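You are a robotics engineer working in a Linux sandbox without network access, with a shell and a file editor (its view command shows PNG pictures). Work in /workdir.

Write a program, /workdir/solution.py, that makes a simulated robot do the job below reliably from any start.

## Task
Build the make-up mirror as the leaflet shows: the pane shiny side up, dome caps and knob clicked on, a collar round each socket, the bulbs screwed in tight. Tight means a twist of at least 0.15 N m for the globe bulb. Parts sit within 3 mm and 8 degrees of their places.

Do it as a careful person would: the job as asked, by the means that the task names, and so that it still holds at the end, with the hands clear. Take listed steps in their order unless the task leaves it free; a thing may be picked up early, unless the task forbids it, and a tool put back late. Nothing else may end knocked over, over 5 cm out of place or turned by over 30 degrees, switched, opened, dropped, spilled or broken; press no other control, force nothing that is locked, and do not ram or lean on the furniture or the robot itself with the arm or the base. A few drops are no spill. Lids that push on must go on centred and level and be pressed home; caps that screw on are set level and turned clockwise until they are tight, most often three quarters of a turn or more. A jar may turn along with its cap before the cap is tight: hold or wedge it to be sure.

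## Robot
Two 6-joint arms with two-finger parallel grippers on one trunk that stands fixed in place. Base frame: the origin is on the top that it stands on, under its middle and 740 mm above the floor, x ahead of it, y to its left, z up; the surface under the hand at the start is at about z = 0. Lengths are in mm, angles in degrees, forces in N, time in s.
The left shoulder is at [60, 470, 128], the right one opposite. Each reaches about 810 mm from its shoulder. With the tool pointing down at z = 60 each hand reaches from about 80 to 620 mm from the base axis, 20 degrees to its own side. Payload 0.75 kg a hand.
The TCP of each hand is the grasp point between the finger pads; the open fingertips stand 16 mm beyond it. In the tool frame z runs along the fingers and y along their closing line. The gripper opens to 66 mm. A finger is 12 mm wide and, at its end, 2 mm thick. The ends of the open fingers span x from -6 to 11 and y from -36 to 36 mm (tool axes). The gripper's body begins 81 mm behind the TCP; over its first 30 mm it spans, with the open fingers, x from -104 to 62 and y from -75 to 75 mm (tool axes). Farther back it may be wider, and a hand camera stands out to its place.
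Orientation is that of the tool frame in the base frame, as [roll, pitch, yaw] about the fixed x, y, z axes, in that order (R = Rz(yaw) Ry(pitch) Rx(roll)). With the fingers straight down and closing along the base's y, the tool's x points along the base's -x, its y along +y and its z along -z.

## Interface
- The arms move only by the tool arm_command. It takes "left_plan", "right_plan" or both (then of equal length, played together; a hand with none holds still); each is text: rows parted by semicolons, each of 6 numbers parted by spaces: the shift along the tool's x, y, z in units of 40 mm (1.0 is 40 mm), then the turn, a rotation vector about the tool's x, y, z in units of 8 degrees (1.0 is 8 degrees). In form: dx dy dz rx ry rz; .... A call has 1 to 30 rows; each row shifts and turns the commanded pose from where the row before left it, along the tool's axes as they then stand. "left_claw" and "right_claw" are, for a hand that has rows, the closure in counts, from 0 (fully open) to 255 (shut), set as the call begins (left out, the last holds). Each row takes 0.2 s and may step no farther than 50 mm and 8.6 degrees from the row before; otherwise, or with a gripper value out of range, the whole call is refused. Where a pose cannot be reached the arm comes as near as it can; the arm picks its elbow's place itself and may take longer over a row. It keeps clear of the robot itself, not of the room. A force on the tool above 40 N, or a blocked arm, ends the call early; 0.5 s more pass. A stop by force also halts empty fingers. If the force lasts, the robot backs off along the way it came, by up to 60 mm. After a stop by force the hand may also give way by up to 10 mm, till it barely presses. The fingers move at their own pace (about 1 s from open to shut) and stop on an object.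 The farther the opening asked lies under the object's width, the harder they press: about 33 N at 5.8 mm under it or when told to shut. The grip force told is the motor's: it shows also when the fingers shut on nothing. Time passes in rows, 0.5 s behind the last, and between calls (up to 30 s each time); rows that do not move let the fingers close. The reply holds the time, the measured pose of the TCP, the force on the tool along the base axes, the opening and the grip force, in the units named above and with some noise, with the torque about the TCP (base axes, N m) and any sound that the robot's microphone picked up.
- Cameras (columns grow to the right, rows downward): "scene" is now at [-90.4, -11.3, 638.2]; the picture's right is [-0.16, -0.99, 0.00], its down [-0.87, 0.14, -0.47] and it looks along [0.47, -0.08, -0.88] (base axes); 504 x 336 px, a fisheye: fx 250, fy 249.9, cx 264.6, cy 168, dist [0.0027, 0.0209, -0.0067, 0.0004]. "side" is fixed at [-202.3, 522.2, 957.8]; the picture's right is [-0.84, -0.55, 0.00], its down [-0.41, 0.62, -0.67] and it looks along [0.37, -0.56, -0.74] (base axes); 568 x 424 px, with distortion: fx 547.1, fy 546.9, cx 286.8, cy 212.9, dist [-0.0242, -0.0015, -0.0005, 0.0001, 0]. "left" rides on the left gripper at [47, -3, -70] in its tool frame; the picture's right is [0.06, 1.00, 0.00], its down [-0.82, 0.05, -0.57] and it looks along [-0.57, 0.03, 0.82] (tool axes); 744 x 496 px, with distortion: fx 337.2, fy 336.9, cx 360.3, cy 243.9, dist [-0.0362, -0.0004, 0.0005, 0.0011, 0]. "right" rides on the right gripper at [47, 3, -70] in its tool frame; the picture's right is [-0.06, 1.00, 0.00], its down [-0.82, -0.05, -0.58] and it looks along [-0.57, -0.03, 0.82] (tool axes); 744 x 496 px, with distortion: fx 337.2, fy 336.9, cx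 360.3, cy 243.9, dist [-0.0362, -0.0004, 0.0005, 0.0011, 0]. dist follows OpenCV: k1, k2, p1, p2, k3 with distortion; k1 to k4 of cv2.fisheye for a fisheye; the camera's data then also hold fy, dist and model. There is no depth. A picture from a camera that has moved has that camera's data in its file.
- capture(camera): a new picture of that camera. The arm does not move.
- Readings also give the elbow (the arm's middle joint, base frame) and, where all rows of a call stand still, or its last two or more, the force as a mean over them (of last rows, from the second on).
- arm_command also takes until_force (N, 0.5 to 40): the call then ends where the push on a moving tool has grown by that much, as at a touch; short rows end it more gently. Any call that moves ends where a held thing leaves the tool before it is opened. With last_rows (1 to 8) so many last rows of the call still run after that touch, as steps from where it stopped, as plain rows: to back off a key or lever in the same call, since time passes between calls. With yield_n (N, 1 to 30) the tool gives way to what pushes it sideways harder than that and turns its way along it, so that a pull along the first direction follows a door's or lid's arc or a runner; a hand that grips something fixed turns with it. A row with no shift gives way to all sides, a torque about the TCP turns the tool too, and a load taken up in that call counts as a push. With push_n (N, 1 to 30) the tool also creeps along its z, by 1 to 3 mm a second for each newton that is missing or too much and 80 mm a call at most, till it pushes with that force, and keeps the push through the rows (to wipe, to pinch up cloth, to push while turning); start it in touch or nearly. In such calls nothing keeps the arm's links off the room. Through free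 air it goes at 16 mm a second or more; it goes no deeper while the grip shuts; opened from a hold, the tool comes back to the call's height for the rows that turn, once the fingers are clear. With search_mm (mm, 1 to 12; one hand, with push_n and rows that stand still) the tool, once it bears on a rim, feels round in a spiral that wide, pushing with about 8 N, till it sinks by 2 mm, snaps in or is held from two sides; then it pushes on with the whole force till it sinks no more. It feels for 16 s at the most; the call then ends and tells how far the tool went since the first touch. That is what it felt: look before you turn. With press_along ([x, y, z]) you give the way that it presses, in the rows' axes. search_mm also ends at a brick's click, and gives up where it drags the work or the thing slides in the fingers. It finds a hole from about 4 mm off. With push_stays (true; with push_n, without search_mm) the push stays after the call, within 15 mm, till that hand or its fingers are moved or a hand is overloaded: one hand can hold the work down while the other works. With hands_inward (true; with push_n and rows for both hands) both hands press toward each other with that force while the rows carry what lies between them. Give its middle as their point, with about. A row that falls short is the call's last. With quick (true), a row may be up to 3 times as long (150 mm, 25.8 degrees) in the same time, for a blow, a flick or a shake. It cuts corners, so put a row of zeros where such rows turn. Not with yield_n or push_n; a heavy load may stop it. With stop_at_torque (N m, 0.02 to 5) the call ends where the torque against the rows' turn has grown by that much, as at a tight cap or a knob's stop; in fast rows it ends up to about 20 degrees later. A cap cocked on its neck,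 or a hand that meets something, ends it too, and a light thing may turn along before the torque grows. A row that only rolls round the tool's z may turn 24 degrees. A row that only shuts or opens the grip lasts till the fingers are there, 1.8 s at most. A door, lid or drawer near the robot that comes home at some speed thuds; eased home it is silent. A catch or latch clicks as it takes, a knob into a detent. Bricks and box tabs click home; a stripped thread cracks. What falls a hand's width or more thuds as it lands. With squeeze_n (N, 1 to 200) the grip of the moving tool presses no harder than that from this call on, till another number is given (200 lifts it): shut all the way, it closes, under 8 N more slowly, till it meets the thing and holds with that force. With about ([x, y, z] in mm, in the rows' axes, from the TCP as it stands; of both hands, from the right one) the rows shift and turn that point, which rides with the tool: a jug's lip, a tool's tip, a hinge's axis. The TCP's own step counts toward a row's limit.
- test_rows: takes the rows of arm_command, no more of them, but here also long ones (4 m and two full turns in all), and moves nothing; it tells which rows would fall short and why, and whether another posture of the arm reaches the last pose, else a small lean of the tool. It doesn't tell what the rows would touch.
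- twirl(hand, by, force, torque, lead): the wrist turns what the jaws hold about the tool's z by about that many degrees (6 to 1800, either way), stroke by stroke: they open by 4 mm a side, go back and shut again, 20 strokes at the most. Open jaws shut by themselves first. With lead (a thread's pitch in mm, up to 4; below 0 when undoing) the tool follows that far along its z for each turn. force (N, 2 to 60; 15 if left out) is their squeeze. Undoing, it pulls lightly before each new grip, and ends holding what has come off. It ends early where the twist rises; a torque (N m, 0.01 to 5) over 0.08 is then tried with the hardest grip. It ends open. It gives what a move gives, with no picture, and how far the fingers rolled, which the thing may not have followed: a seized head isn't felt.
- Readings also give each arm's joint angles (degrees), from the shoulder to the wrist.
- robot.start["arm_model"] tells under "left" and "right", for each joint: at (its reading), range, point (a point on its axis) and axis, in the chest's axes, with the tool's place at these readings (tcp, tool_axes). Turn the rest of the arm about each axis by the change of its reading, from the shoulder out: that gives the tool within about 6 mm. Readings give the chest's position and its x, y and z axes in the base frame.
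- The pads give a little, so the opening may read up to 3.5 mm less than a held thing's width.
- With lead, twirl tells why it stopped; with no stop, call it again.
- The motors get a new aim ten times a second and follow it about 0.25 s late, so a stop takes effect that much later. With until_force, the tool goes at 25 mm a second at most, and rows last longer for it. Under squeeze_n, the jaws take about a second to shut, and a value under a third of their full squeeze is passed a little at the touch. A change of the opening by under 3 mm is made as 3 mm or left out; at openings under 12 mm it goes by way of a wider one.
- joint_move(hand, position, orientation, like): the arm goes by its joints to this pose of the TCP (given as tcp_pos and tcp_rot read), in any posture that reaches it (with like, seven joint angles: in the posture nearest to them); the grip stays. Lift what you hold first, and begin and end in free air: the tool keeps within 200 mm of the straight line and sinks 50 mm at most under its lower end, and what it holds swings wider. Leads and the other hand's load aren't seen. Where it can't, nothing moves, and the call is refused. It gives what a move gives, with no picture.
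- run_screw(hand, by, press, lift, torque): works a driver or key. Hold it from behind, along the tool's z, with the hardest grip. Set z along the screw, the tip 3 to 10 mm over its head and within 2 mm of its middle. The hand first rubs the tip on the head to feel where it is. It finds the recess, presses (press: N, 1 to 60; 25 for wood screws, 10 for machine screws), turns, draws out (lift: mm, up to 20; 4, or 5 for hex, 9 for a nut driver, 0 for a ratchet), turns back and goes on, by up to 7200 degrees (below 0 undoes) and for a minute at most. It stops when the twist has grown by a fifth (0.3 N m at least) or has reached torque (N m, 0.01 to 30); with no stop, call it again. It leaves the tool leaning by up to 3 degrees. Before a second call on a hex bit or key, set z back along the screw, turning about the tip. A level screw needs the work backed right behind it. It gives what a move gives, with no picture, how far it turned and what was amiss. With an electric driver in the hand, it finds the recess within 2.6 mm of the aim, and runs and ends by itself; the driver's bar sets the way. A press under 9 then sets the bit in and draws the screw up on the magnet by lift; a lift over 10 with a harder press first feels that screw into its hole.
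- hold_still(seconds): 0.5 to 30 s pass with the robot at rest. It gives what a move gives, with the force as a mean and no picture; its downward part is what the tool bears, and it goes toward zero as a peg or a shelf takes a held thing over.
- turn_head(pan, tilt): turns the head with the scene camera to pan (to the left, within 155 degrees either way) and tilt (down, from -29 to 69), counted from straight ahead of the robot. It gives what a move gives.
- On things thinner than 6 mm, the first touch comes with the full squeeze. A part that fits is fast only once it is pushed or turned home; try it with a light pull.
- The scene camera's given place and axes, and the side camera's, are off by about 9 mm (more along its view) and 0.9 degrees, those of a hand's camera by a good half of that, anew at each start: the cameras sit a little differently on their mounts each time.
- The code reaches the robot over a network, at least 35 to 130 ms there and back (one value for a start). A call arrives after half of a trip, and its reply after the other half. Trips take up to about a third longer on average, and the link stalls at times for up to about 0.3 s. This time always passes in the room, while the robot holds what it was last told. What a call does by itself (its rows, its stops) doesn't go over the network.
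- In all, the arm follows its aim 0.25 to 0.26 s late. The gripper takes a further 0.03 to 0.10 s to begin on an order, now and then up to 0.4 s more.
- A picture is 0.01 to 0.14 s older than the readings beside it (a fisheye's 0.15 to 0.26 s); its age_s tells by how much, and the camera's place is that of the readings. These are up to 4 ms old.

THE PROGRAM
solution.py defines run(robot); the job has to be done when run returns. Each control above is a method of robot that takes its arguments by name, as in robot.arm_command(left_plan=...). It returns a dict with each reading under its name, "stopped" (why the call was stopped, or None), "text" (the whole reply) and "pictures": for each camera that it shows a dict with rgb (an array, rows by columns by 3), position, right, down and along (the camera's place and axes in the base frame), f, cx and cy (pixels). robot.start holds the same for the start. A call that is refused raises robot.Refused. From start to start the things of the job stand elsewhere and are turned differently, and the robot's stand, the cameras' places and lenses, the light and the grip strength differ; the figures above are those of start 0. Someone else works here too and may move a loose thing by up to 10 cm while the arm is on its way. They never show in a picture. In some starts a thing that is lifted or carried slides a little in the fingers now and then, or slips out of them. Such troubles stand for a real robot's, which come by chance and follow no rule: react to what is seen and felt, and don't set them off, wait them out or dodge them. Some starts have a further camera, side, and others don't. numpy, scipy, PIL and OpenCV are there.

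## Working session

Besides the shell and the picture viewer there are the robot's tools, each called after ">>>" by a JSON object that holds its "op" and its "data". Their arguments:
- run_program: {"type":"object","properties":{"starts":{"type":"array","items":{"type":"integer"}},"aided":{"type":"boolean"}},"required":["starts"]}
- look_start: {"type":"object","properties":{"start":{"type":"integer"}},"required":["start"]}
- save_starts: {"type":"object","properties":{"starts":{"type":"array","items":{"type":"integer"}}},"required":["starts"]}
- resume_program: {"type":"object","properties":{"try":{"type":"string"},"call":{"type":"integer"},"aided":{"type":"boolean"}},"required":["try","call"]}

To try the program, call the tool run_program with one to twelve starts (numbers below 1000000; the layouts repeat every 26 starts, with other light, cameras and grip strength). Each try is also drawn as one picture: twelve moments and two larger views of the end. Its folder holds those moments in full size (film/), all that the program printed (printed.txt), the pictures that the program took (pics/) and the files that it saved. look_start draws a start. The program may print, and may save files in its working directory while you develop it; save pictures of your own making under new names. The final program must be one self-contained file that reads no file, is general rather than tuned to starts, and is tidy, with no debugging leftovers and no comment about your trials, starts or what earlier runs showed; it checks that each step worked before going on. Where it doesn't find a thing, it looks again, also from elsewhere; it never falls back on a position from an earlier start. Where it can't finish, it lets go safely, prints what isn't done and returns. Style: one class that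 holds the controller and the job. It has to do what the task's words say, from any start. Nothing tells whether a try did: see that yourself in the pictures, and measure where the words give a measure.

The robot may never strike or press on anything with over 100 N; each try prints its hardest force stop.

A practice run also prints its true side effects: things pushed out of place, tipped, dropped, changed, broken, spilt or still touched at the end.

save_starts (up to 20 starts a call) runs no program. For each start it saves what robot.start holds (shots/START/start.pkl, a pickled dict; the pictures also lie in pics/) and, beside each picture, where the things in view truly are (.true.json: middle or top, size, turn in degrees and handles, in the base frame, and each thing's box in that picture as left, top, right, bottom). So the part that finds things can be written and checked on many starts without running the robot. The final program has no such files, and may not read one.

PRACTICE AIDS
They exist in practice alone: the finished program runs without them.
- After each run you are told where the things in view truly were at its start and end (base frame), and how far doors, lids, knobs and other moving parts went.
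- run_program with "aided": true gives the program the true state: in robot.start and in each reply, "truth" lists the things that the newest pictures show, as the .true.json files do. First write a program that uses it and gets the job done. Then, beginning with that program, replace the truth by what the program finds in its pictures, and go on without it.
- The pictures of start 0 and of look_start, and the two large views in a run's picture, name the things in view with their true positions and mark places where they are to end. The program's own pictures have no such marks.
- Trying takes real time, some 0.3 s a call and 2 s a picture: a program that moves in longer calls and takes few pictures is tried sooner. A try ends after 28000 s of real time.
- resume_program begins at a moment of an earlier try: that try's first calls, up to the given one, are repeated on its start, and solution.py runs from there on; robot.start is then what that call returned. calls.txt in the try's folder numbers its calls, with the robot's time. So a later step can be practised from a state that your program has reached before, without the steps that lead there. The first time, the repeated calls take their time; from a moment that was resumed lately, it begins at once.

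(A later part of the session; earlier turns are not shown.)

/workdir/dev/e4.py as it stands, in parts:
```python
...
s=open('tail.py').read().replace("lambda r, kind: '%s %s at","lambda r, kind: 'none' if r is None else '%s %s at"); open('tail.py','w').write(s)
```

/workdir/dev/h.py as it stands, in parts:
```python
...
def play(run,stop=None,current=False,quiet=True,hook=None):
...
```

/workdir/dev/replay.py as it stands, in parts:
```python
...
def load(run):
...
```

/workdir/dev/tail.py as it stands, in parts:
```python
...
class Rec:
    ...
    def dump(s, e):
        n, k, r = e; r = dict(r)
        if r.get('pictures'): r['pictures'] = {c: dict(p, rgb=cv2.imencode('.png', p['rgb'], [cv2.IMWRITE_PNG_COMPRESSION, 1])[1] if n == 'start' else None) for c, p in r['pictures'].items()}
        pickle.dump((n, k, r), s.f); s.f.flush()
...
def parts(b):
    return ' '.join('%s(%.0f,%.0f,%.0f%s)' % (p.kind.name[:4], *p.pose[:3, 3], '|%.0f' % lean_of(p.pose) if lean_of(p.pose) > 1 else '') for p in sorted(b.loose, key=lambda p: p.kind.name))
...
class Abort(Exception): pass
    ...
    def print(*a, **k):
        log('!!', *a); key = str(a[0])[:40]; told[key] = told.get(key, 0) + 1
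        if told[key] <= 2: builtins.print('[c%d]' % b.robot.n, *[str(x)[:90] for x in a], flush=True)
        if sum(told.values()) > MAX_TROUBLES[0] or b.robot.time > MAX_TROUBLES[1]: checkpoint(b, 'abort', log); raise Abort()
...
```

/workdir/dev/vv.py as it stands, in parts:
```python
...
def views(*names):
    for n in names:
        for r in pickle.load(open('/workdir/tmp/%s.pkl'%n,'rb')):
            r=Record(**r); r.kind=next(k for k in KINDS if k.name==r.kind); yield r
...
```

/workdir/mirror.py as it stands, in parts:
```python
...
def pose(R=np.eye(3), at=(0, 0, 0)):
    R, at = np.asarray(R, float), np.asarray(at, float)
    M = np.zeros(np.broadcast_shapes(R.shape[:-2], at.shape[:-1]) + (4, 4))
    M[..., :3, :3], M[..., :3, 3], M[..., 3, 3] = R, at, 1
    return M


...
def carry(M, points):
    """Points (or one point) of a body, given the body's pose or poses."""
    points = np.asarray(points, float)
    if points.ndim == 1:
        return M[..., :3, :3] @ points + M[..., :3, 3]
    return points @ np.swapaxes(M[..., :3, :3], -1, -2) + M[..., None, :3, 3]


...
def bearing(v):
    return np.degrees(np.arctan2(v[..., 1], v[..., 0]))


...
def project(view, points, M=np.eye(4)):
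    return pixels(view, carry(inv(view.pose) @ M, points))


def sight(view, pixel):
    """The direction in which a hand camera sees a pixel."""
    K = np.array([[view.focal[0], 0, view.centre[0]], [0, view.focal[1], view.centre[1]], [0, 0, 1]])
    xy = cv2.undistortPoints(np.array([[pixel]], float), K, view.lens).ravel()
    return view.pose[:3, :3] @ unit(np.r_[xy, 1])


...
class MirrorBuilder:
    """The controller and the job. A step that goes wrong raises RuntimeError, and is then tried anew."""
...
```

>>> {"op": "run_program", "data": {"starts": [35,45,33,38,48,50]}}

```text
start 35: the program ran to its end; ended at 1768 s after 949 calls; force stops 0; side effects: none; picture: runs/027_start35/film.png
truly, at the start (base frame, mm): mirror frame middle [346.0, -27.0, 31.0], turned -88.0 degrees; mirror pane middle [369.0, 302.0, 33.0], turned -79.0 degrees; socket collar middle [161.0, -153.0, 8.0], turned -11.0 degrees; socket collar middle [239.0, -293.0, 8.0], turned 127.0 degrees; socket collar middle [232.0, -508.0, 8.0], turned -91.0 degrees; socket collar middle [103.0, -217.0, 8.0], turned -122.0 degrees; socket collar middle [83.0, -334.0, 8.0], turned -155.0 degrees; socket collar middle [320.0, -502.0, 8.0], turned 50.0 degrees; dome cap middle [228.0, 296.0, 8.0], turned 85.0 degrees; dome cap middle [132.0, 132.0, 8.0], turned 131.0 degrees; dome cap middle [44.0, 122.0, 8.0], turned -154.0 degrees; dimmer knob middle [202.0, 382.0, 9.0], turned 53.0 degrees; globe bulb middle [589.0, -399.0, 18.0], turned -180.0 degrees; globe bulb middle [393.0, -370.0, 48.0], turned -90.0 degrees; globe bulb middle [417.0, -555.0, 18.0], turned -132.0 degrees; globe bulb middle [467.0, -296.0, 48.0], turned -90.0 degrees
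truly, at the end (base frame, mm): mirror frame middle [345.0, -27.0, 31.0], turned -88.0 degrees; mirror pane middle [363.0, -26.0, 51.0], turned -88.0 degrees; socket collar middle [429.0, -155.0, 40.0], turned -72.0 degrees; socket collar middle [349.0, -157.0, 40.0], turned 121.0 degrees; socket collar middle [342.0, 103.0, 40.0], turned 108.0 degrees; socket collar middle [262.0, 101.0, 40.0], turned 128.0 degrees; socket collar middle [421.0, 105.0, 40.0], turned 35.0 degrees; socket collar middle [268.0, -160.0, 40.0], turned 104.0 degrees; dome cap middle [436.0, -91.0, 61.0], turned -147.0 degrees; dimmer knob middle [247.0, -30.0, 44.0], turned 176.0 degrees; globe bulb middle [262.0, 100.0, 74.0], turned -95.0 degrees; globe bulb middle [269.0, -159.0, 74.0], turned -42.0 degrees; globe bulb middle [428.0, -155.0, 74.0], turned -137.0 degrees; globe bulb middle [508.0, -106.0, 18.0], turned -3.0 degrees; globe bulb middle [349.0, -157.0, 74.0], turned -142.0 degrees; globe bulb middle [422.0, 105.0, 74.0], turned -102.0 degrees
[c99] the dome cap is no longer where it was
[c111] the dome cap has slipped out
[c152] the dome cap has slipped out
[c290] the knob has slipped out
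[c339] the knob does not enter its seat
[c360] the knob does not enter its seat
[c399] the collar has slipped out
[c436] the collar has slipped out
[c585] the bulb has slipped out
[c663] the bulb has slipped out
[c949] no way is found to take a bulb and fit it
[c949] no way is found to take a bulb and fit it

start 45: the program ran to its end; ended at 1899 s after 1021 calls; force stops 0; side effects: none; picture: runs/027_start45/film.png
truly, at the start (base frame, mm): mirror frame middle [334.0, 31.0, 31.0], turned -90.0 degrees; mirror pane middle [384.0, 397.0, 33.0], turned -85.0 degrees; socket collar middle [309.0, -259.0, 8.0], turned 16.0 degrees; socket collar middle [217.0, -187.0, 8.0], turned 95.0 degrees; socket collar middle [64.0, -333.0, 8.0], turned -175.0 degrees; socket collar middle [295.0, -198.0, 8.0], turned -84.0 degrees; socket collar middle [516.0, 51.0, 8.0], turned -13.0 degrees; socket collar middle [352.0, -470.0, 8.0], turned 57.0 degrees; dome cap middle [161.0, 355.0, 8.0], turned -166.0 degrees; dome cap middle [505.0, 187.0, 8.0], turned -37.0 degrees; dome cap middle [165.0, 163.0, 8.0], turned -81.0 degrees; dome cap middle [121.0, 220.0, 8.0], turned 170.0 degrees; dimmer knob middle [511.0, 265.0, 9.0], turned 106.0 degrees; globe bulb middle [311.0, -321.0, 18.0], turned 142.0 degrees; globe bulb middle [238.0, -449.0, 18.0], turned -10.0 degrees; globe bulb middle [78.0, -196.0, 18.0], turned -51.0 degrees
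truly, at the end (base frame, mm): mirror frame middle [335.0, 32.0, 31.0], turned -90.0 degrees; mirror pane middle [353.0, 32.0, 51.0], turned -90.0 degrees; socket collar middle [335.0, -98.0, 40.0], turned 55.0 degrees; socket collar middle [255.0, -97.0, 40.0], turned 85.0 degrees; socket collar middle [335.0, 162.0, 40.0], turned 26.0 degrees; socket collar middle [414.0, -99.0, 40.0], turned -81.0 degrees; socket collar middle [415.0, 161.0, 40.0], turned -24.0 degrees; socket collar middle [255.0, 163.0, 40.0], turned -13.0 degrees; dome cap middle [282.0, -34.0, 61.0], turned 163.0 degrees; dome cap middle [424.0, 98.0, 61.0], turned -34.0 degrees; dome cap middle [424.0, -34.0, 61.0], turned -35.0 degrees; dome cap middle [282.0, 98.0, 61.0], turned -159.0 degrees; dimmer knob middle [237.0, 33.0, 44.0], turned -49.0 degrees; globe bulb middle [335.0, 162.0, 74.0], turned -105.0 degrees; globe bulb middle [414.0, -98.0, 74.0], turned -85.0 degrees; globe bulb middle [254.0, -98.0, 74.0], turned 41.0 degrees
[c105] the dome cap has slipped out
[c143] the dome cap has slipped out
[c205] the dome cap is no longer where it was
[c235] the dome cap cannot be laid down here
[c299] the knob has slipped out
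[c306] the knob is no longer where it was
[c333] the knob is no longer where it was
[c400] the collar has slipped out
[c453] the collar has slipped out
[c600] the bulb has slipped out
[c667] the bulb has slipped out
[c945] the bulb is no longer where it was
[c1021] The mirror is built.

start 33: the program ran to its end; ended at 1888 s after 1016 calls; force stops 0; side effects: none; picture: runs/027_start33/film.png
truly, at the start (base frame, mm): mirror frame middle [345.0, 50.0, 31.0], turned -90.0 degrees; mirror pane middle [471.0, 371.0, 33.0], turned -87.0 degrees; socket collar middle [290.0, -328.0, 8.0], turned -82.0 degrees; socket collar middle [153.0, -44.0, 8.0], turned -93.0 degrees; socket collar middle [350.0, -433.0, 8.0], turned 33.0 degrees; socket collar middle [222.0, -444.0, 8.0], turned -8.0 degrees; socket collar middle [208.0, -180.0, 8.0], turned -171.0 degrees; socket collar middle [26.0, -144.0, 8.0], turned 61.0 degrees; dome cap middle [94.0, 35.0, 8.0], turned -54.0 degrees; dome cap middle [150.0, 144.0, 8.0], turned 27.0 degrees; dome cap middle [228.0, 418.0, 8.0], turned -33.0 degrees; dome cap middle [282.0, 534.0, 8.0], turned -53.0 degrees; dimmer knob middle [354.0, 505.0, 9.0], turned 30.0 degrees; globe bulb middle [523.0, -221.0, 18.0], turned 85.0 degrees; globe bulb middle [393.0, -270.0, 48.0], turned -90.0 degrees; globe bulb middle [615.0, -262.0, 18.0], turned -171.0 degrees
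truly, at the end (base frame, mm): mirror frame middle [344.0, 50.0, 31.0], turned -90.0 degrees; mirror pane middle [363.0, 50.0, 51.0], turned -90.0 degrees; socket collar middle [344.0, -80.0, 40.0], turned -79.0 degrees; socket collar middle [424.0, -81.0, 40.0], turned -166.0 degrees; socket collar middle [426.0, 179.0, 40.0], turned -67.0 degrees; socket collar middle [265.0, 181.0, 40.0], turned -107.0 degrees; socket collar middle [264.0, -80.0, 40.0], turned -152.0 degrees; socket collar middle [346.0, 180.0, 40.0], turned -30.0 degrees; dome cap middle [291.0, -16.0, 61.0], turned 25.0 degrees; dome cap middle [433.0, -17.0, 61.0], turned 64.0 degrees; dome cap middle [292.0, 116.0, 61.0], turned -24.0 degrees; dome cap middle [434.0, 115.0, 61.0], turned 107.0 degrees; dimmer knob middle [246.0, 50.0, 44.0], turned -30.0 degrees; globe bulb middle [425.0, 179.0, 74.0], turned 166.0 degrees; globe bulb middle [263.0, -80.0, 74.0], turned -71.0 degrees; globe bulb middle [345.0, 180.0, 74.0], turned -79.0 degrees
[c106] the dome cap has slipped out
[c120] the left arm was stopped: stopped in row 8 (left hand): the held thing left the tool; the 
[c157] the dome cap has slipped out
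[c297] the knob has slipped out
[c372] the collar has slipped out
[c408] the collar has slipped out
[c568] the bulb has slipped out
[c657] the bulb has slipped out
[c944] the bulb is no longer where it was
[c1016] The mirror is built.

start 38: the program ran to its end; ended at 359 s after 206 calls; force stops 0; side effects: none; picture: runs/027_start38/film.png
truly, at the start (base frame, mm): mirror frame middle [337.0, 148.0, 31.0], turned -91.0 degrees; mirror pane middle [462.0, 492.0, 33.0], turned -93.0 degrees; socket collar middle [215.0, -182.0, 8.0], turned 159.0 degrees; socket collar middle [686.0, -235.0, 8.0], turned 117.0 degrees; socket collar middle [315.0, -168.0, 8.0], turned 105.0 degrees; socket collar middle [370.0, -350.0, 8.0], turned 3.0 degrees; socket collar middle [128.0, 33.0, 8.0], turned -120.0 degrees; socket collar middle [310.0, -110.0, 8.0], turned -101.0 degrees; dome cap middle [327.0, 466.0, 8.0], turned 37.0 degrees; dome cap middle [265.0, 477.0, 8.0], turned -94.0 degrees; dome cap middle [220.0, 539.0, 8.0], turned -11.0 degrees; dome cap middle [486.0, 359.0, 8.0], turned -60.0 degrees; dimmer knob middle [335.0, 398.0, 9.0], turned -31.0 degrees; globe bulb middle [393.0, -96.0, 48.0], turned -90.0 degrees; globe bulb middle [83.0, -268.0, 18.0], turned -167.0 degrees; globe bulb middle [266.0, -356.0, 18.0], turned 12.0 degrees
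truly, at the end (base frame, mm): mirror frame middle [337.0, 148.0, 31.0], turned -91.0 degrees; mirror pane middle [355.0, 149.0, 51.0], turned -91.0 degrees; socket collar middle [215.0, -182.0, 8.0], turned 159.0 degrees; socket collar middle [686.0, -235.0, 8.0], turned 117.0 degrees; socket collar middle [315.0, -168.0, 8.0], turned 105.0 degrees; socket collar middle [370.0, -350.0, 8.0], turned 3.0 degrees; socket collar middle [128.0, 33.0, 8.0], turned -120.0 degrees; socket collar middle [310.0, -110.0, 8.0], turned -101.0 degrees; dome cap middle [285.0, 214.0, 61.0], turned -14.0 degrees; dome cap middle [427.0, 213.0, 61.0], turned -94.0 degrees; dome cap middle [426.0, 81.0, 61.0], turned -135.0 degrees; dome cap middle [486.0, 434.0, 8.0], turned -60.0 degrees; dimmer knob middle [335.0, 398.0, 9.0], turned -31.0 degrees; globe bulb middle [393.0, -96.0, 48.0], turned -90.0 degrees; globe bulb middle [83.0, -268.0, 18.0], turned -167.0 degrees; globe bulb middle [266.0, -356.0, 18.0], turned 12.0 degrees
[c98] the dome cap has slipped out
[c133] the dome cap has slipped out
[c161] the dome cap is no longer where it was
[c205] no way is found to take a dome cap and fit it
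[c205] no way is found to take a dome cap and fit it
[c206] Not fitted: 1 dome cap, 1 knob, 6 collar, 6 bulb

start 48: the program ran to its end; ended at 1631 s after 878 calls; force stops 0; side effects: none; picture: runs/027_start48/film.png
truly, at the start (base frame, mm): mirror frame middle [345.0, 150.0, 31.0], turned -90.0 degrees; mirror pane middle [398.0, 498.0, 33.0], turned -98.0 degrees; socket collar middle [516.0, 146.0, 8.0], turned 102.0 degrees; socket collar middle [139.0, 62.0, 8.0], turned 45.0 degrees; socket collar middle [148.0, -227.0, 8.0], turned 127.0 degrees; socket collar middle [131.0, -39.0, 8.0], turned -47.0 degrees; socket collar middle [432.0, -372.0, 8.0], turned -42.0 degrees; socket collar middle [179.0, -324.0, 8.0], turned 174.0 degrees; dome cap middle [134.0, 201.0, 8.0], turned -83.0 degrees; dome cap middle [449.0, 362.0, 8.0], turned 15.0 degrees; dome cap middle [232.0, 430.0, 8.0], turned 137.0 degrees; dome cap middle [356.0, 375.0, 8.0], turned 77.0 degrees; dimmer knob middle [176.0, 242.0, 9.0], turned 66.0 degrees; globe bulb middle [324.0, -101.0, 18.0], turned -99.0 degrees; globe bulb middle [587.0, -135.0, 18.0], turned -18.0 degrees; globe bulb middle [260.0, -365.0, 18.0], turned -164.0 degrees
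truly, at the end (base frame, mm): mirror frame middle [344.0, 151.0, 31.0], turned -90.0 degrees; mirror pane middle [362.0, 152.0, 51.0], turned -90.0 degrees; socket collar middle [344.0, 21.0, 40.0], turned 74.0 degrees; socket collar middle [346.0, 281.0, 40.0], turned 54.0 degrees; socket collar middle [425.0, 21.0, 40.0], turned -34.0 degrees; socket collar middle [424.0, 281.0, 40.0], turned -39.0 degrees; socket collar middle [265.0, 21.0, 40.0], turned 4.0 degrees; socket collar middle [265.0, 282.0, 40.0], turned -86.0 degrees; dome cap middle [433.0, 85.0, 61.0], turned -60.0 degrees; dome cap middle [434.0, 217.0, 61.0], turned 34.0 degrees; dome cap middle [291.0, 85.0, 61.0], turned 77.0 degrees; dome cap middle [292.0, 217.0, 61.0], turned 46.0 degrees; dimmer knob middle [246.0, 151.0, 44.0], turned 47.0 degrees; globe bulb middle [424.0, 21.0, 74.0], turned -122.0 degrees; globe bulb middle [265.0, 281.0, 74.0], turned -77.0 degrees; globe bulb middle [344.0, 21.0, 74.0], turned -131.0 degrees
[c103] the dome cap has slipped out
[c135] the dome cap has slipped out
[c239] the knob has slipped out
[c275] the collar has slipped out
[c312] the collar has slipped out
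[c476] the right arm stays 4 mm off its goal
[c488] the bulb has slipped out
[c562] the bulb has slipped out
[c878] The mirror is built.

start 50: the program ran to its end; ended at 349 s after 199 calls; force stops 0; side effects: none; picture: runs/027_start50/film.png
truly, at the start (base frame, mm): mirror frame middle [320.0, 160.0, 31.0], turned -96.0 degrees; mirror pane middle [462.0, 487.0, 33.0], turned -82.0 degrees; socket collar middle [95.0, 2.0, 8.0], turned -16.0 degrees; socket collar middle [70.0, -195.0, 8.0], turned 31.0 degrees; socket collar middle [85.0, -119.0, 8.0], turned 152.0 degrees; socket collar middle [576.0, -160.0, 8.0], turned -145.0 degrees; socket collar middle [202.0, -135.0, 8.0], turned -172.0 degrees; socket collar middle [244.0, -221.0, 8.0], turned -129.0 degrees; dome cap middle [194.0, 486.0, 8.0], turned -11.0 degrees; dome cap middle [95.0, 333.0, 8.0], turned -171.0 degrees; dome cap middle [99.0, 249.0, 8.0], turned -176.0 degrees; dome cap middle [311.0, 473.0, 8.0], turned -45.0 degrees; dimmer knob middle [267.0, 439.0, 9.0], turned 15.0 degrees; globe bulb middle [338.0, -215.0, 26.0], turned 179.0 degrees; globe bulb middle [378.0, -332.0, 18.0], turned -88.0 degrees; globe bulb middle [156.0, -278.0, 18.0], turned 102.0 degrees
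truly, at the end (base frame, mm): mirror frame middle [320.0, 160.0, 31.0], turned -96.0 degrees; mirror pane middle [337.0, 159.0, 51.0], turned -96.0 degrees; socket collar middle [95.0, 2.0, 8.0], turned -16.0 degrees; socket collar middle [70.0, -195.0, 8.0], turned 31.0 degrees; socket collar middle [85.0, -119.0, 8.0], turned 152.0 degrees; socket collar middle [576.0, -160.0, 8.0], turned -145.0 degrees; socket collar middle [202.0, -135.0, 8.0], turned -172.0 degrees; socket collar middle [244.0, -221.0, 8.0], turned -129.0 degrees; dome cap middle [416.0, 215.0, 61.0], turned -51.0 degrees; dome cap middle [75.0, 353.0, 9.0], turned -156.0 degrees; dome cap middle [401.0, 84.0, 61.0], turned 124.0 degrees; dome cap middle [274.0, 231.0, 61.0], turned -115.0 degrees; dimmer knob middle [267.0, 439.0, 9.0], turned 15.0 degrees; globe bulb middle [338.0, -215.0, 26.0], turned 179.0 degrees; globe bulb middle [378.0, -332.0, 18.0], turned -88.0 degrees; globe bulb middle [156.0, -278.0, 18.0], turned 102.0 degrees
[c107] the dome cap has slipped out
[c138] the dome cap has slipped out
[c195] no way is found to take a dome cap and fit it
[c196] no way is found to take a dome cap and fit it
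[c199] Not fitted: 1 dome cap, 1 knob, 6 collar, 6 bulb
```

```bash
cd /workdir/dev; cat tr.sh ck.py; ls ../runs/027_start38; W=200 ./tr.sh 027_start38 150 210 | tail -30
```

```text
#!/bin/bash
# tr.sh run from to [exclude]
X=${4:-settle\\|roll\\|search}
awk -v a=$2 -v b=$3 '{split($2,c,"[c\\]]"); if (c[2]+0>=a && c[2]+0<=b) print}' /workdir/runs/$1/trace.txt | grep -v "^\[[0-9]* c[0-9]*\] \($X\)" | sed 's/the \(right\|left\) tool went since the first touch//; s/stopped in row//; s/  */ /g; s/^\[[0-9]* /[/' | cut -c1-${W:-125}
import sys,types,pickle,time; sys.path[:0]=['/workdir/tmp','/workdir']
m=types.ModuleType('m'); exec(compile(open('/workdir/mirror.py').read()+'\n'+open('/workdir/dev/tail.py').read(),'mirror.py','exec'),vars(m))
globals().update({k:v for k,v in vars(m).items() if not k.startswith('__')})
def get(path):
    b=object.__new__(m.MirrorBuilder); m.restore(b,'/workdir/runs/'+path+'.ck'); b.left,b.right=b.arms; return b
tilt=lambda T:180-lean_of(T)
calls.txt
film
film.png
log.pkl
pics
printed.txt
solution.py
step0.ck
step1.ck
step2.ck
step3.ck
trace.txt
[c205] plan none
[c205] !! no way is found to take a dome cap and fit it
[c205] plan none
[c205] !! no way is found to take a dome cap and fit it
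[c205] plan none
[c205] !! no way is found to take a dome cap and fit it
[c205] plan none
[c205] !! no way is found to take a dome cap and fit it
[c205] plan none
[c205] !! no way is found to take a dome cap and fit it
[c205] plan none
[c205] !! no way is found to take a dome cap and fit it
[c205] plan none
[c205] !! no way is found to take a dome cap and fit it
[c205] plan none
[c205] !! no way is found to take a dome cap and fit it
[c205] plan none
[c205] !! no way is found to take a dome cap and fit it
[c205] plan none
[c205] !! no way is found to take a dome cap and fit it
[c205] plan none
[c205] !! no way is found to take a dome cap and fit it
[c205] plan none
[c205] !! no way is found to take a dome cap and fit it
[c205] plan none
[c205] !! no way is found to take a dome cap and fit it
[c205] plan none
[c205] !! no way is found to take a dome cap and fit it
[c205] checkpoint step3
[c206] !! Not fitted: 1 dome cap, 1 knob, 6 collar, 6 bulb
```

View /workdir/runs/027_start38/film.png

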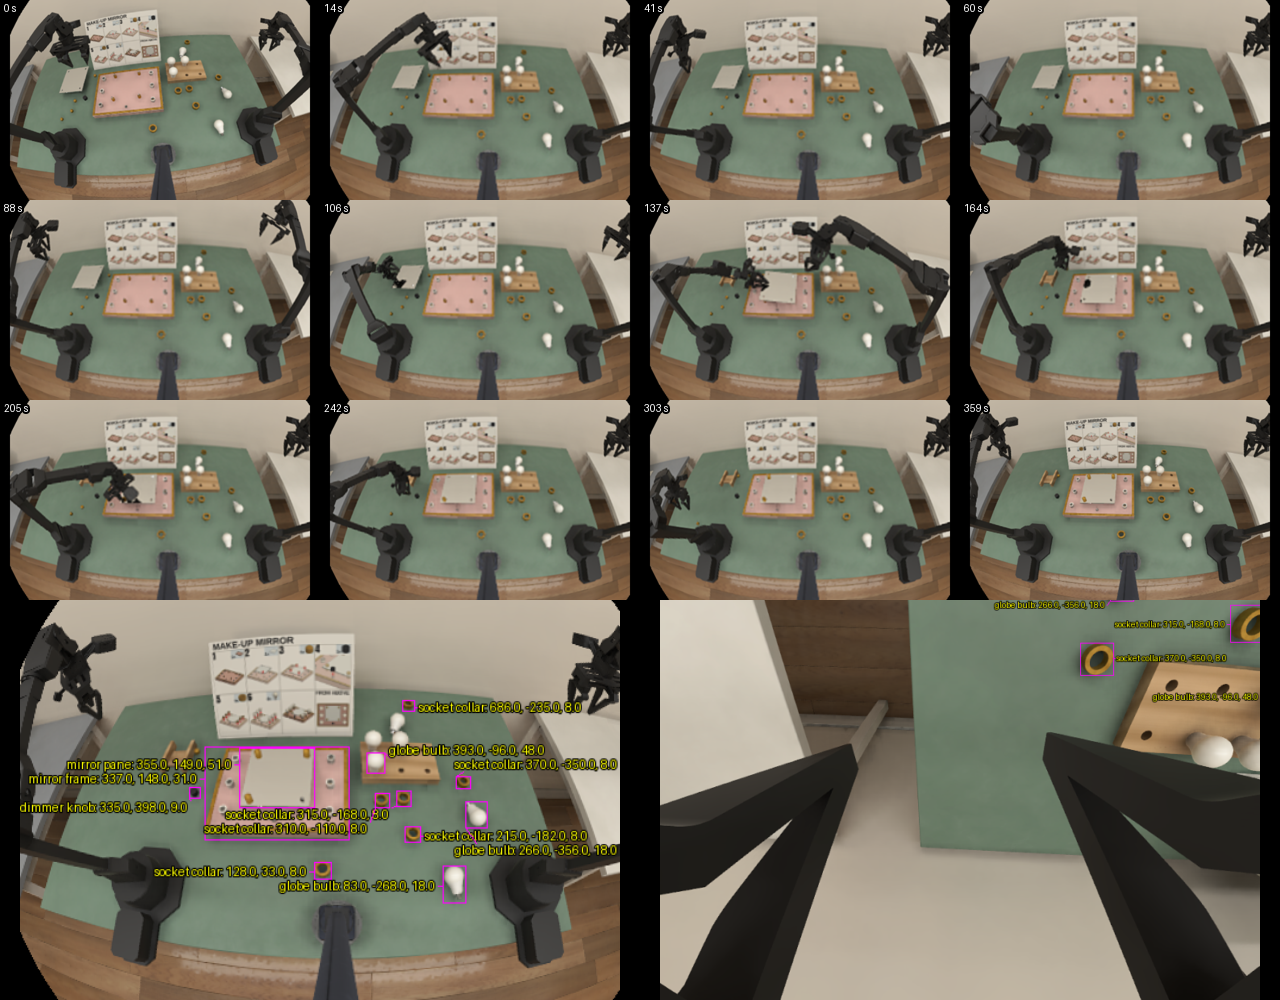

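```bash
cd /workdir/dev; cat d18.py pics.py; W=260 ./tr.sh 027_start38 150 205 'settle\|roll' | grep -v "plan none\|no way" | grep "search\|glance\|plan\|!!" | tail; ls ../runs/027_start38/pics | tail -30
```

```text
from h import *
run,stop=sys.argv[1],int(sys.argv[2])
box=play(run,stop=stop); m=box.m; b=box.b; arm=b.busy; v=box.views[-1]
im=np.clip(v.image[...,::-1]-6,0,255).astype(np.uint8).copy()
T=b.tool(arm); part=min(b.loose,key=lambda p:norm(p.pose[:3,3]-T[:3,3])); blocks=b.obstacles(skip=part)
g=b.gaps(arm,arm.q,blocks,arm.width)[0]; B=m.gripper_balls(arm.width)
for i in np.argsort(g)[:5]: print(i,g[i].round(1),B[i] if i<len(B) else 'forearm',m.carry(T,B[min(i,len(B)-1),:3]))
print(arm.q,m.parts(b),b.rack[:3,3],m.bearing(b.rack[:3,0]),T)
for p in m.carry(T,m.FINGER_CORNERS*(1,arm.width/66,1)): cv2.circle(im,tuple(map(int,m.project(v,p))),2,(0,0,255),-1)
for o in b.rack_blocks():
    for p in m.block_points(o): cv2.circle(im,tuple(map(int,m.project(v,p))),1,(255,0,0),-1)
cv2.imwrite('/workdir/tmp/a.png',im)
"""pics.py run:call[:x0,y0,x1,y1] ... -> tmp/a.png (nearest capture at or before call)"""
from h import *
ims=[];C={}
for a in sys.argv[1:]:
    p=a.split(':'); L=C.setdefault(p[0],load(p[0]) if p[0] not in C else None); n=int(p[1])
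    while L[n][0]!='capture': n-=1
    im=cv2.imread(L[n][2]['file'])
    if len(p)>2:
        x0,y0,x1,y1=map(int,p[2].split(',')); im=im[y0:y1,x0:x1]; z=min(744/im.shape[1],496/im.shape[0]); im=cv2.resize(im,None,fx=z,fy=z,interpolation=cv2.INTER_CUBIC)
    im=cv2.copyMakeBorder(im[:496,:744],0,max(496-im.shape[0],0),0,max(744-im.shape[1],0),0); cv2.putText(im,'%s c%d'%(p[0],n),(5,20),0,.6,(0,255,255),2); ims.append(im)
if len(ims)%2 and len(ims)>1: ims.append(ims[0]*0)
cv2.imwrite('/workdir/tmp/a.png',np.vstack([np.hstack(ims[i:i+2]) for i in range(0,len(ims),2)]))
[c205] search bulb(470,-102,66) bulb(470,-176,66|1) bulb(251,-366,23|75) bulb(592,-192,23|98) bulb(397,-101,66|2) bulb(102,-269,23|73) coll(689,-243,-1) coll(373,-356,-1) coll(132,29,-1) coll(218,-187,-1) coll(314,-115,-1) coll(319,-174,-1) dome(492,429,-0) kn
[c205] search bulb(470,-102,66) bulb(470,-176,66|1) bulb(251,-366,23|75) bulb(592,-192,23|98) bulb(397,-101,66|2) bulb(102,-269,23|73) coll(689,-243,-1) coll(373,-356,-1) coll(132,29,-1) coll(218,-187,-1) coll(314,-115,-1) coll(319,-174,-1) dome(492,429,-0) kn
[c205] search bulb(470,-102,66) bulb(470,-176,66|1) bulb(251,-366,23|75) bulb(592,-192,23|98) bulb(397,-101,66|2) bulb(102,-269,23|73) coll(689,-243,-1) coll(373,-356,-1) coll(132,29,-1) coll(218,-187,-1) coll(314,-115,-1) coll(319,-174,-1) dome(492,429,-0) kn
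[c205] search bulb(470,-102,66) bulb(470,-176,66|1) bulb(251,-366,23|75) bulb(592,-192,23|98) bulb(397,-101,66|2) bulb(102,-269,23|73) coll(689,-243,-1) coll(373,-356,-1) coll(132,29,-1) coll(218,-187,-1) coll(314,-115,-1) coll(319,-174,-1) dome(492,429,-0) kn
[c205] search bulb(470,-102,66) bulb(470,-176,66|1) bulb(251,-366,23|75) bulb(592,-192,23|98) bulb(397,-101,66|2) bulb(102,-269,23|73) coll(689,-243,-1) coll(373,-356,-1) coll(132,29,-1) coll(218,-187,-1) coll(314,-115,-1) coll(319,-174,-1) dome(492,429,-0) kn
[c205] search bulb(470,-102,66) bulb(470,-176,66|1) bulb(251,-366,23|75) bulb(592,-192,23|98) bulb(397,-101,66|2) bulb(102,-269,23|73) coll(689,-243,-1) coll(373,-356,-1) coll(132,29,-1) coll(218,-187,-1) coll(314,-115,-1) coll(319,-174,-1) dome(492,429,-0) kn
[c205] search bulb(470,-102,66) bulb(470,-176,66|1) bulb(251,-366,23|75) bulb(592,-192,23|98) bulb(397,-101,66|2) bulb(102,-269,23|73) coll(689,-243,-1) coll(373,-356,-1) coll(132,29,-1) coll(218,-187,-1) coll(314,-115,-1) coll(319,-174,-1) dome(492,429,-0) kn
[c205] search bulb(470,-102,66) bulb(470,-176,66|1) bulb(251,-366,23|75) bulb(592,-192,23|98) bulb(397,-101,66|2) bulb(102,-269,23|73) coll(689,-243,-1) coll(373,-356,-1) coll(132,29,-1) coll(218,-187,-1) coll(314,-115,-1) coll(319,-174,-1) dome(492,429,-0) kn
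[c205] search bulb(470,-102,66) bulb(470,-176,66|1) bulb(251,-366,23|75) bulb(592,-192,23|98) bulb(397,-101,66|2) bulb(102,-269,23|73) coll(689,-243,-1) coll(373,-356,-1) coll(132,29,-1) coll(218,-187,-1) coll(314,-115,-1) coll(319,-174,-1) dome(492,429,-0) kn
[c205] search bulb(470,-102,66) bulb(470,-176,66|1) bulb(251,-366,23|75) bulb(592,-192,23|98) bulb(397,-101,66|2) bulb(102,-269,23|73) coll(689,-243,-1) coll(373,-356,-1) coll(132,29,-1) coll(218,-187,-1) coll(314,-115,-1) coll(319,-174,-1) dome(492,429,-0) kn
165_left.json
165_left.png
167_left.json
167_left.png
174_left.json
174_left.png
193_left.json
193_left.png
196_left.json
196_left.png
206_left.json
206_left.png
209_left.json
209_left.png
211_left.json
211_left.png
214_left.json
214_left.png
216_left.json
216_left.png
223_left.json
223_left.png
235_left.json
235_left.png
237_left.json
237_left.png
239_left.json
239_left.png
241_left.json
241_left.png
```

```bash
cd /workdir/dev; cat h.py | head -70; cat > d20.py <<'EOF'
from h import *
run=sys.argv[1]; stop=int(sys.argv[2])
box=play(run,stop=stop); m=box.m; b=box.b
print(b.rest[:3,3], m.bearing(b.rest[:3,0]), m.parts(b))
ims=[]
for v in box.views[-int(sys.argv[3]):]:
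    at=m.project(v,b.rest[:3,3]*(1,1,0.5))
    if not (60<at[0]<690 and 40<at[1]<460) or m.carry(inv(v.pose),b.rest[:3,3])[2]<50: continue
    im=np.clip(v.image[...,::-1]-6,0,255).astype(np.uint8).copy()
    k=3; im=cv2.resize(im,None,fx=k,fy=k,interpolation=cv2.INTER_CUBIC)
    for z in 0,-30:
        P=m.project(v,np.array([(-45,-45,z),(45,-45,z),(45,45,z),(-45,45,z)]),b.rest)
        cv2.polylines(im,[((P+.5)*k).astype(np.int32)],True,(255,0,0) if z else (0,0,255),1)
    x,y=(at*k).astype(int); im=cv2.copyMakeBorder(im,200,200,200,200,0)[y:y+400,x:x+400]
    ims.append(im)
print(len(ims)); ims=ims[-8:]; ims+=[ims[0]*0]*(-len(ims)%4)
cv2.imwrite('/workdir/tmp/a.png',np.vstack([np.hstack(ims[i:i+4]) for i in range(0,len(ims),4)]))
EOF
OMP_NUM_THREADS=1 python d20.py 027_start38 204 25
```

```text
"""harness: b,views = play(run, until=call)  -- replays a run with its own (or the current) code"""
import sys,types,io,contextlib,re; sys.path.insert(0,'/workdir/dev')
from replay import *
from numpy.linalg import inv,norm
def play(run,stop=None,current=False,quiet=True,hook=None):
    src=open(f'/workdir/runs/{run}/solution.py').read()
    if current: src=open('/workdir/mirror.py').read()+'\n'+(src[src.index('import pickle, time as _time'):] if 'import pickle, time as _time' in src else '')
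    m=types.ModuleType('m'); exec(compile(src,'sol','exec'),vars(m)); R=Replay(run,stop); m.Rec=lambda r:r; m.checkpoint=lambda *a:None; import os; os.chdir('/workdir/tmp')
    box=m.Record(views=[],b=None,m=m,R=R)
    look=m.MirrorBuilder.look
    def look2(s,arm,*a,**k):
        v=look(s,arm,*a,**k); box.b=s; v.n=R.n; v.file=R.file; v.arm=arm; v.grip=arm.held and arm.held.grip.copy(); v.frame=s.frame; box.views=box.views[-3:]+[v]; return v
    m.MirrorBuilder.look=look2
    if hook: hook(m,box)
    with contextlib.redirect_stdout(io.StringIO() if quiet else sys.stdout),contextlib.redirect_stderr(io.StringIO() if quiet else sys.stderr):
        try: m.run(R)
        except End as e: box.end=str(e)
    return box
def show(m,v,items,zoom=2,reach=2,around=None,size=300):
    im=cv2.resize(np.clip(v.image[...,::-1]-6,0,255).astype(np.uint8),None,fx=zoom,fy=zoom,interpolation=cv2.INTER_CUBIC)
    for tr,M in items:
      for points,ahead,away,colour in tr(v,M):
        if not len(points): continue
        at=m.project(v,points,M); normal=m.unit(m.project(v,ahead,M)-at)@[[0,-1],[1,0]]; normal*=np.sign((normal*(m.project(v,away,M)-at)).sum(1))[:,None]
        f,c=m.find_edges(v,at,normal,colour,reach); d=((f-at)*normal).sum(1); free=m.in_view(v,at)
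        for a,dd,cc,fr in zip(at,d,c,free):
            if fr: cv2.circle(im,tuple(int(x*zoom+(zoom-1)/2+.5) for x in a),2 if zoom>1 else 1,(255,0,0) if not cc else (0,255,0) if abs(dd)<.9 else (0,0,255),-1)
    if around is not None:
        c=(m.project(v,np.asarray(around,float))*zoom).astype(int); im=im[max(c[1]-size,0):c[1]+size,max(c[0]-size,0):c[0]+size]
    return im
[471.07 479.26  28.42] -93.56877896477575 bulb(470,-102,66) bulb(470,-176,66|1) bulb(251,-366,23|75) bulb(592,-192,23|98) bulb(397,-101,66|2) bulb(102,-269,23|73) coll(689,-243,-1) coll(373,-356,-1) coll(132,29,-1) coll(218,-187,-1) coll(314,-115,-1) coll(319,-174,-1) knob(341,392,-1)
1
```

View /workdir/tmp/a.png

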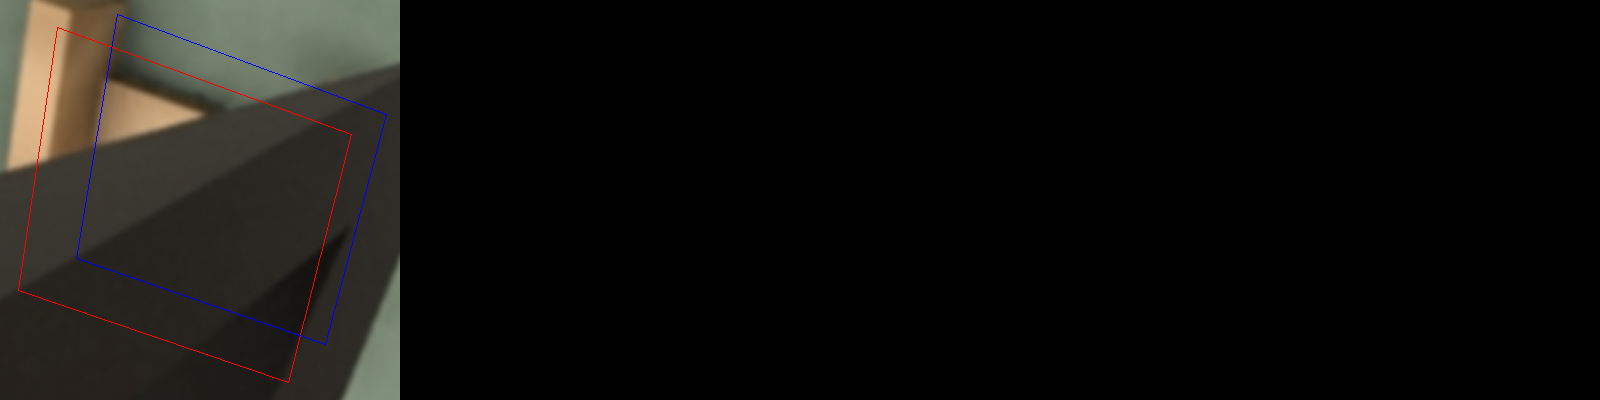

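```bash
cd /workdir/dev; cat > d20.py <<'EOF'
from h import *
run=sys.argv[1]; stop=int(sys.argv[2])
V=[]
def hook(m,box):
    look=m.MirrorBuilder.look
    def l(s,*a,**k):
        v=look(s,*a,**k)
        if s.pane_fitted:
            at=m.project(v,s.rest[:3,3]*(1,1,0.5))
            if 60<at[0]<690 and 40<at[1]<330 and m.carry(inv(v.pose),s.rest[:3,3])[2]>50:
                V.append(m.Record(**{k:x for k,x in vars(v).items() if k not in('masks','arm')}))
        return v
    m.MirrorBuilder.look=l
box=play(run,stop=stop,hook=hook); m=box.m; b=box.b
print(b.rest[:3,3], m.bearing(b.rest[:3,0]), m.parts(b))
pickle.dump((b.rest,[vars(v) for v in V]),open('/workdir/tmp/rest_%s.pkl'%run,'wb'))
ims=[]
for v in V:
    at=m.project(v,b.rest[:3,3]*(1,1,0.5))
    im=np.clip(v.image[...,::-1]-6,0,255).astype(np.uint8).copy()
    k=max(1,int(norm(v.pose[:3,3]-b.rest[:3,3])/130+.5)); im=cv2.resize(im,None,fx=k,fy=k,interpolation=cv2.INTER_CUBIC)
    for z in 0,-28.5:
        P=m.project(v,np.array([(-45,-45,z),(45,-45,z),(45,45,z),(-45,45,z)]),b.rest)
        cv2.polylines(im,[((P+.5)*k).astype(np.int32)],True,(255,0,0) if z else (0,0,255),1)
    x,y=(at*k).astype(int); im=cv2.copyMakeBorder(im,200,200,200,200,0)[y:y+400,x:x+400]
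    ims.append(im)
print(len(ims)); ims=ims[-8:]; ims+=[ims[0]*0]*(-len(ims)%4)
cv2.imwrite('/workdir/tmp/a.png',np.vstack([np.hstack(ims[i:i+4]) for i in range(0,len(ims),4)]))
EOF
OMP_NUM_THREADS=1 python d20.py 027_start38 206
```

```text
[471.07 479.26  28.42] -93.56877896477575 bulb(470,-102,66) bulb(470,-176,66|1) bulb(251,-366,23|75) bulb(592,-192,23|98) bulb(397,-101,66|2) bulb(102,-269,23|73) coll(689,-243,-1) coll(373,-356,-1) coll(132,29,-1) coll(218,-187,-1) coll(314,-115,-1) coll(319,-174,-1) dome(492,429,-0) knob(341,392,-1)
2
```

View /workdir/tmp/a.png

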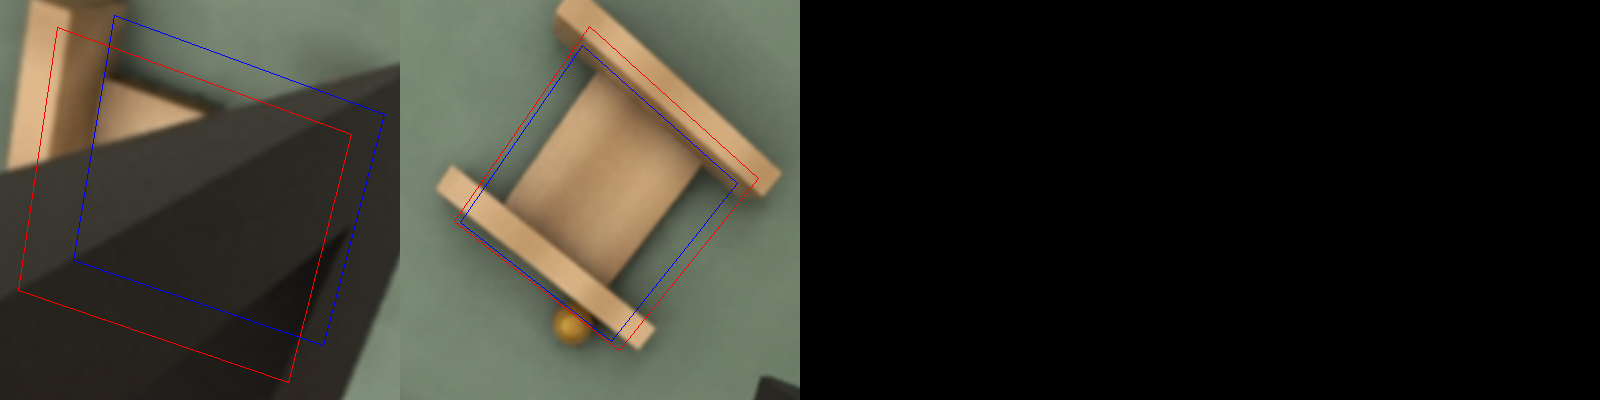

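```bash
cd /workdir/dev; cat > d21.py <<'EOF'
from ck import *
rest,V=pickle.load(open('/workdir/tmp/rest_027_start38.pkl','rb')); v=Record(**V[1])
at=project(v,rest[:3,3]*(1,1,.5)); k=max(1,int(norm(v.pose[:3,3]-rest[:3,3])/130+.5))
x,y=(at*k).astype(int)
def back(px,z):
    p=((np.array(px)-(400,0)-200+(x,y))/k-.5); r=sight(v,p); P=v.pose[:3,3]+r*(z-v.pose[2,3])/r[2]; return carry(inv(rest),P)[:2]
for px in (437,188),(452,166),(655,329),(639,350),(557,12),(781,173),(764,196): print(back(px,29))
for px in (505,205),(598,71),(702,164),(609,286): print('plate',back(px,5))
EOF
OMP_NUM_THREADS=1 python d21.py; grep -l "rest" ../shots/*/*.true.json | head -3; ls ../shots | head -40
```

```text
[ 38.76 -58.49]
[ 28.18 -58.41]
[28.14 51.18]
[39.49 51.55]
[-41.12 -58.21]
[-52.19  50.91]
[-41.34  51.47]
plate [ 26.66 -32.94]
plate [-40.32 -33.63]
plate [-39.99  26.18]
plate [25.71 26.86]
0
1
10
11
12
122
13
14
148
15
16
17
174
18
19
2
20
200
21
22
23
24
25
3
4
44
5
6
7
70
8
9
96grep: ../shots/*/*.true.json: No such file or directory
```

```bash
cd /workdir/dev; W=200 ./tr.sh 027_start35 560 949 'settle\|roll' | grep "plan\|!!\|DROP\|insert\|pick" | uniq | head -40;  W=330 ./tr.sh 027_start35 940 949 'settle\|roll' | grep search | tail -1; W=130 ./tr.sh 027_start35 286 380 | grep -v track | head -70
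```

```text
[c573] insert DONE seat 0
[c573] plan bulb right at [ 484. -292. 66.] lean 2 tilt 32 cost 1.7 
[c580] pick True w 43.4
[c581] DROP bulb [ 483.91 -290.53 128.27] 9.357964127757327
[c585] !! the bulb has slipped out
[c596] plan bulb right at [ 411. -366. 66.] lean 1 tilt 40 cost 1.4 
[c602] pick True w 43.4
[c616] insert DONE seat 5
[c650] plan bulb right at [ 450. -539. 22.] lean 66 tilt 32 cost 2.1 
[c658] pick True w 43.4
[c659] DROP bulb [ 449.92 -538.71 78.27] 90.55671767121372
[c663] !! the bulb has slipped out
[c676] plan bulb right at [ 429. -562. 24.] lean 69 tilt 32 cost 1.9 
[c682] pick True w 43.4
[c702] insert DONE seat 3
[c737] plan bulb right at [ 215. -381. 23.] lean 72 tilt 40 cost 4.3 
[c743] pick True w 43.4
[c756] insert DONE seat 4
[c788] plan bulb right at [ 641. -484. 22.] lean 69 tilt 24 cost 5.8 
[c795] pick True w 43.4
[c812] insert DONE seat 0
[c848] plan bulb right at [ 625. -392. 23.] lean 70 tilt 40 cost 12.1 relay [ 470. -600. 22.5]
[c856] pick True w 43.4
[c864] plan bulb right at [ 470. -600. 22.] lean 74 tilt 32 cost 2.9 
[c870] pick True w 43.4
[c886] insert DONE seat 2
[c949] plan none
[c949] !! no way is found to take a bulb and fit it
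[c949] plan none
[c949] !! no way is found to take a bulb and fit it
[c949] plan none
[c949] !! no way is found to take a bulb and fit it
[c949] plan none
[c949] !! no way is found to take a bulb and fit it
[c949] plan none
[c949] !! no way is found to take a bulb and fit it
[c949] plan none
[c949] !! no way is found to take a bulb and fit it
[c949] plan none
[c949] !! no way is found to take a bulb and fit it
[c949] search bulb(521,-118,24|71)
[c286] DROP knob [209.29 381.57 35.72] 1.55790762687878
[c290] !! the knob has slipped out
[c294] glance 330 
[c297] glance 330 
[c297] plan knob left at [209. 389. 0.] lean 0 tilt 16 cost 3.6 
[c303] pick True w 22.8
[c305] measure_grip [-1.82 0.14 20.67] [ 0.38 -0. -0.92]
[c305] measure_frame [359.12 -24.65 0.12] -87.57
[c307] measure_grip [-1.52 0.11 20.16] [ 0.38 -0. -0.92]
[c307] measure_frame [359.29 -24.64 -0.01] -87.59
[c311] press 3 [ 0.81 0.38 44.58] F [ 2.23 -2.35 7.58] w 22.8 
[c317] press 3 [-0.41 -0.55 44.87] F [ 1.09 -0.95 7.28] w 22.8 
[c328] press 3 [-1. -1.16 44.86] F [ 4.54 -5.22 7.74] w 22.8 
[c338] press 3 [ 1.04 0.71 43.78] F [0.34 1.69 7.05] w 22.8 
[c339] press 4 [ 1.24 0.81 43.68] F [1.53 1.09 8.71] w 22.8 
[c339] !! the knob does not enter its seat
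[c342] measure_grip [-1.68 0.22 20.49] [ 0.39 -0. -0.92]
[c342] measure_frame [359.36 -24.17 -0.08] -87.60
[c352] press 3 [ 1.27 -0.69 44.45] F [0.33 1.74 7.42] w 22.8 
[c359] press 3 [-0.31 -0.34 44.33] F [ 1.34 -1.27 7.71] w 22.8 
[c360] press 4 [-0.24 -0.47 44.33] F [ 1.19 -1.43 8.36] w 22.8 
[c360] !! the knob does not enter its seat
[c363] measure_grip [-1.73 0.31 20.79] [ 0.38 -0. -0.92]
[c363] measure_frame [359.19 -24.13 0.11] -87.51
[c367] press 3 [ 0.74 -2.07 43.84] F [ 0.74 -1.03 7.21] w 22.8 
[c368] press 4 [ 0.82 -2.11 43.84] F [-0.02 0.4 8.66] w 22.8 
[c368] !! the knob does not enter its seat
[c372] measure_grip [-1.13 0.29 20.2 ] [ 0.37 -0. -0.93]
[c372] measure_frame [358.79 -24.15 0.02] -87.58
[c380] press 3 [-0.38 -0.47 35.56] F [-0.02 0.51 5.08] w 22.8 
```

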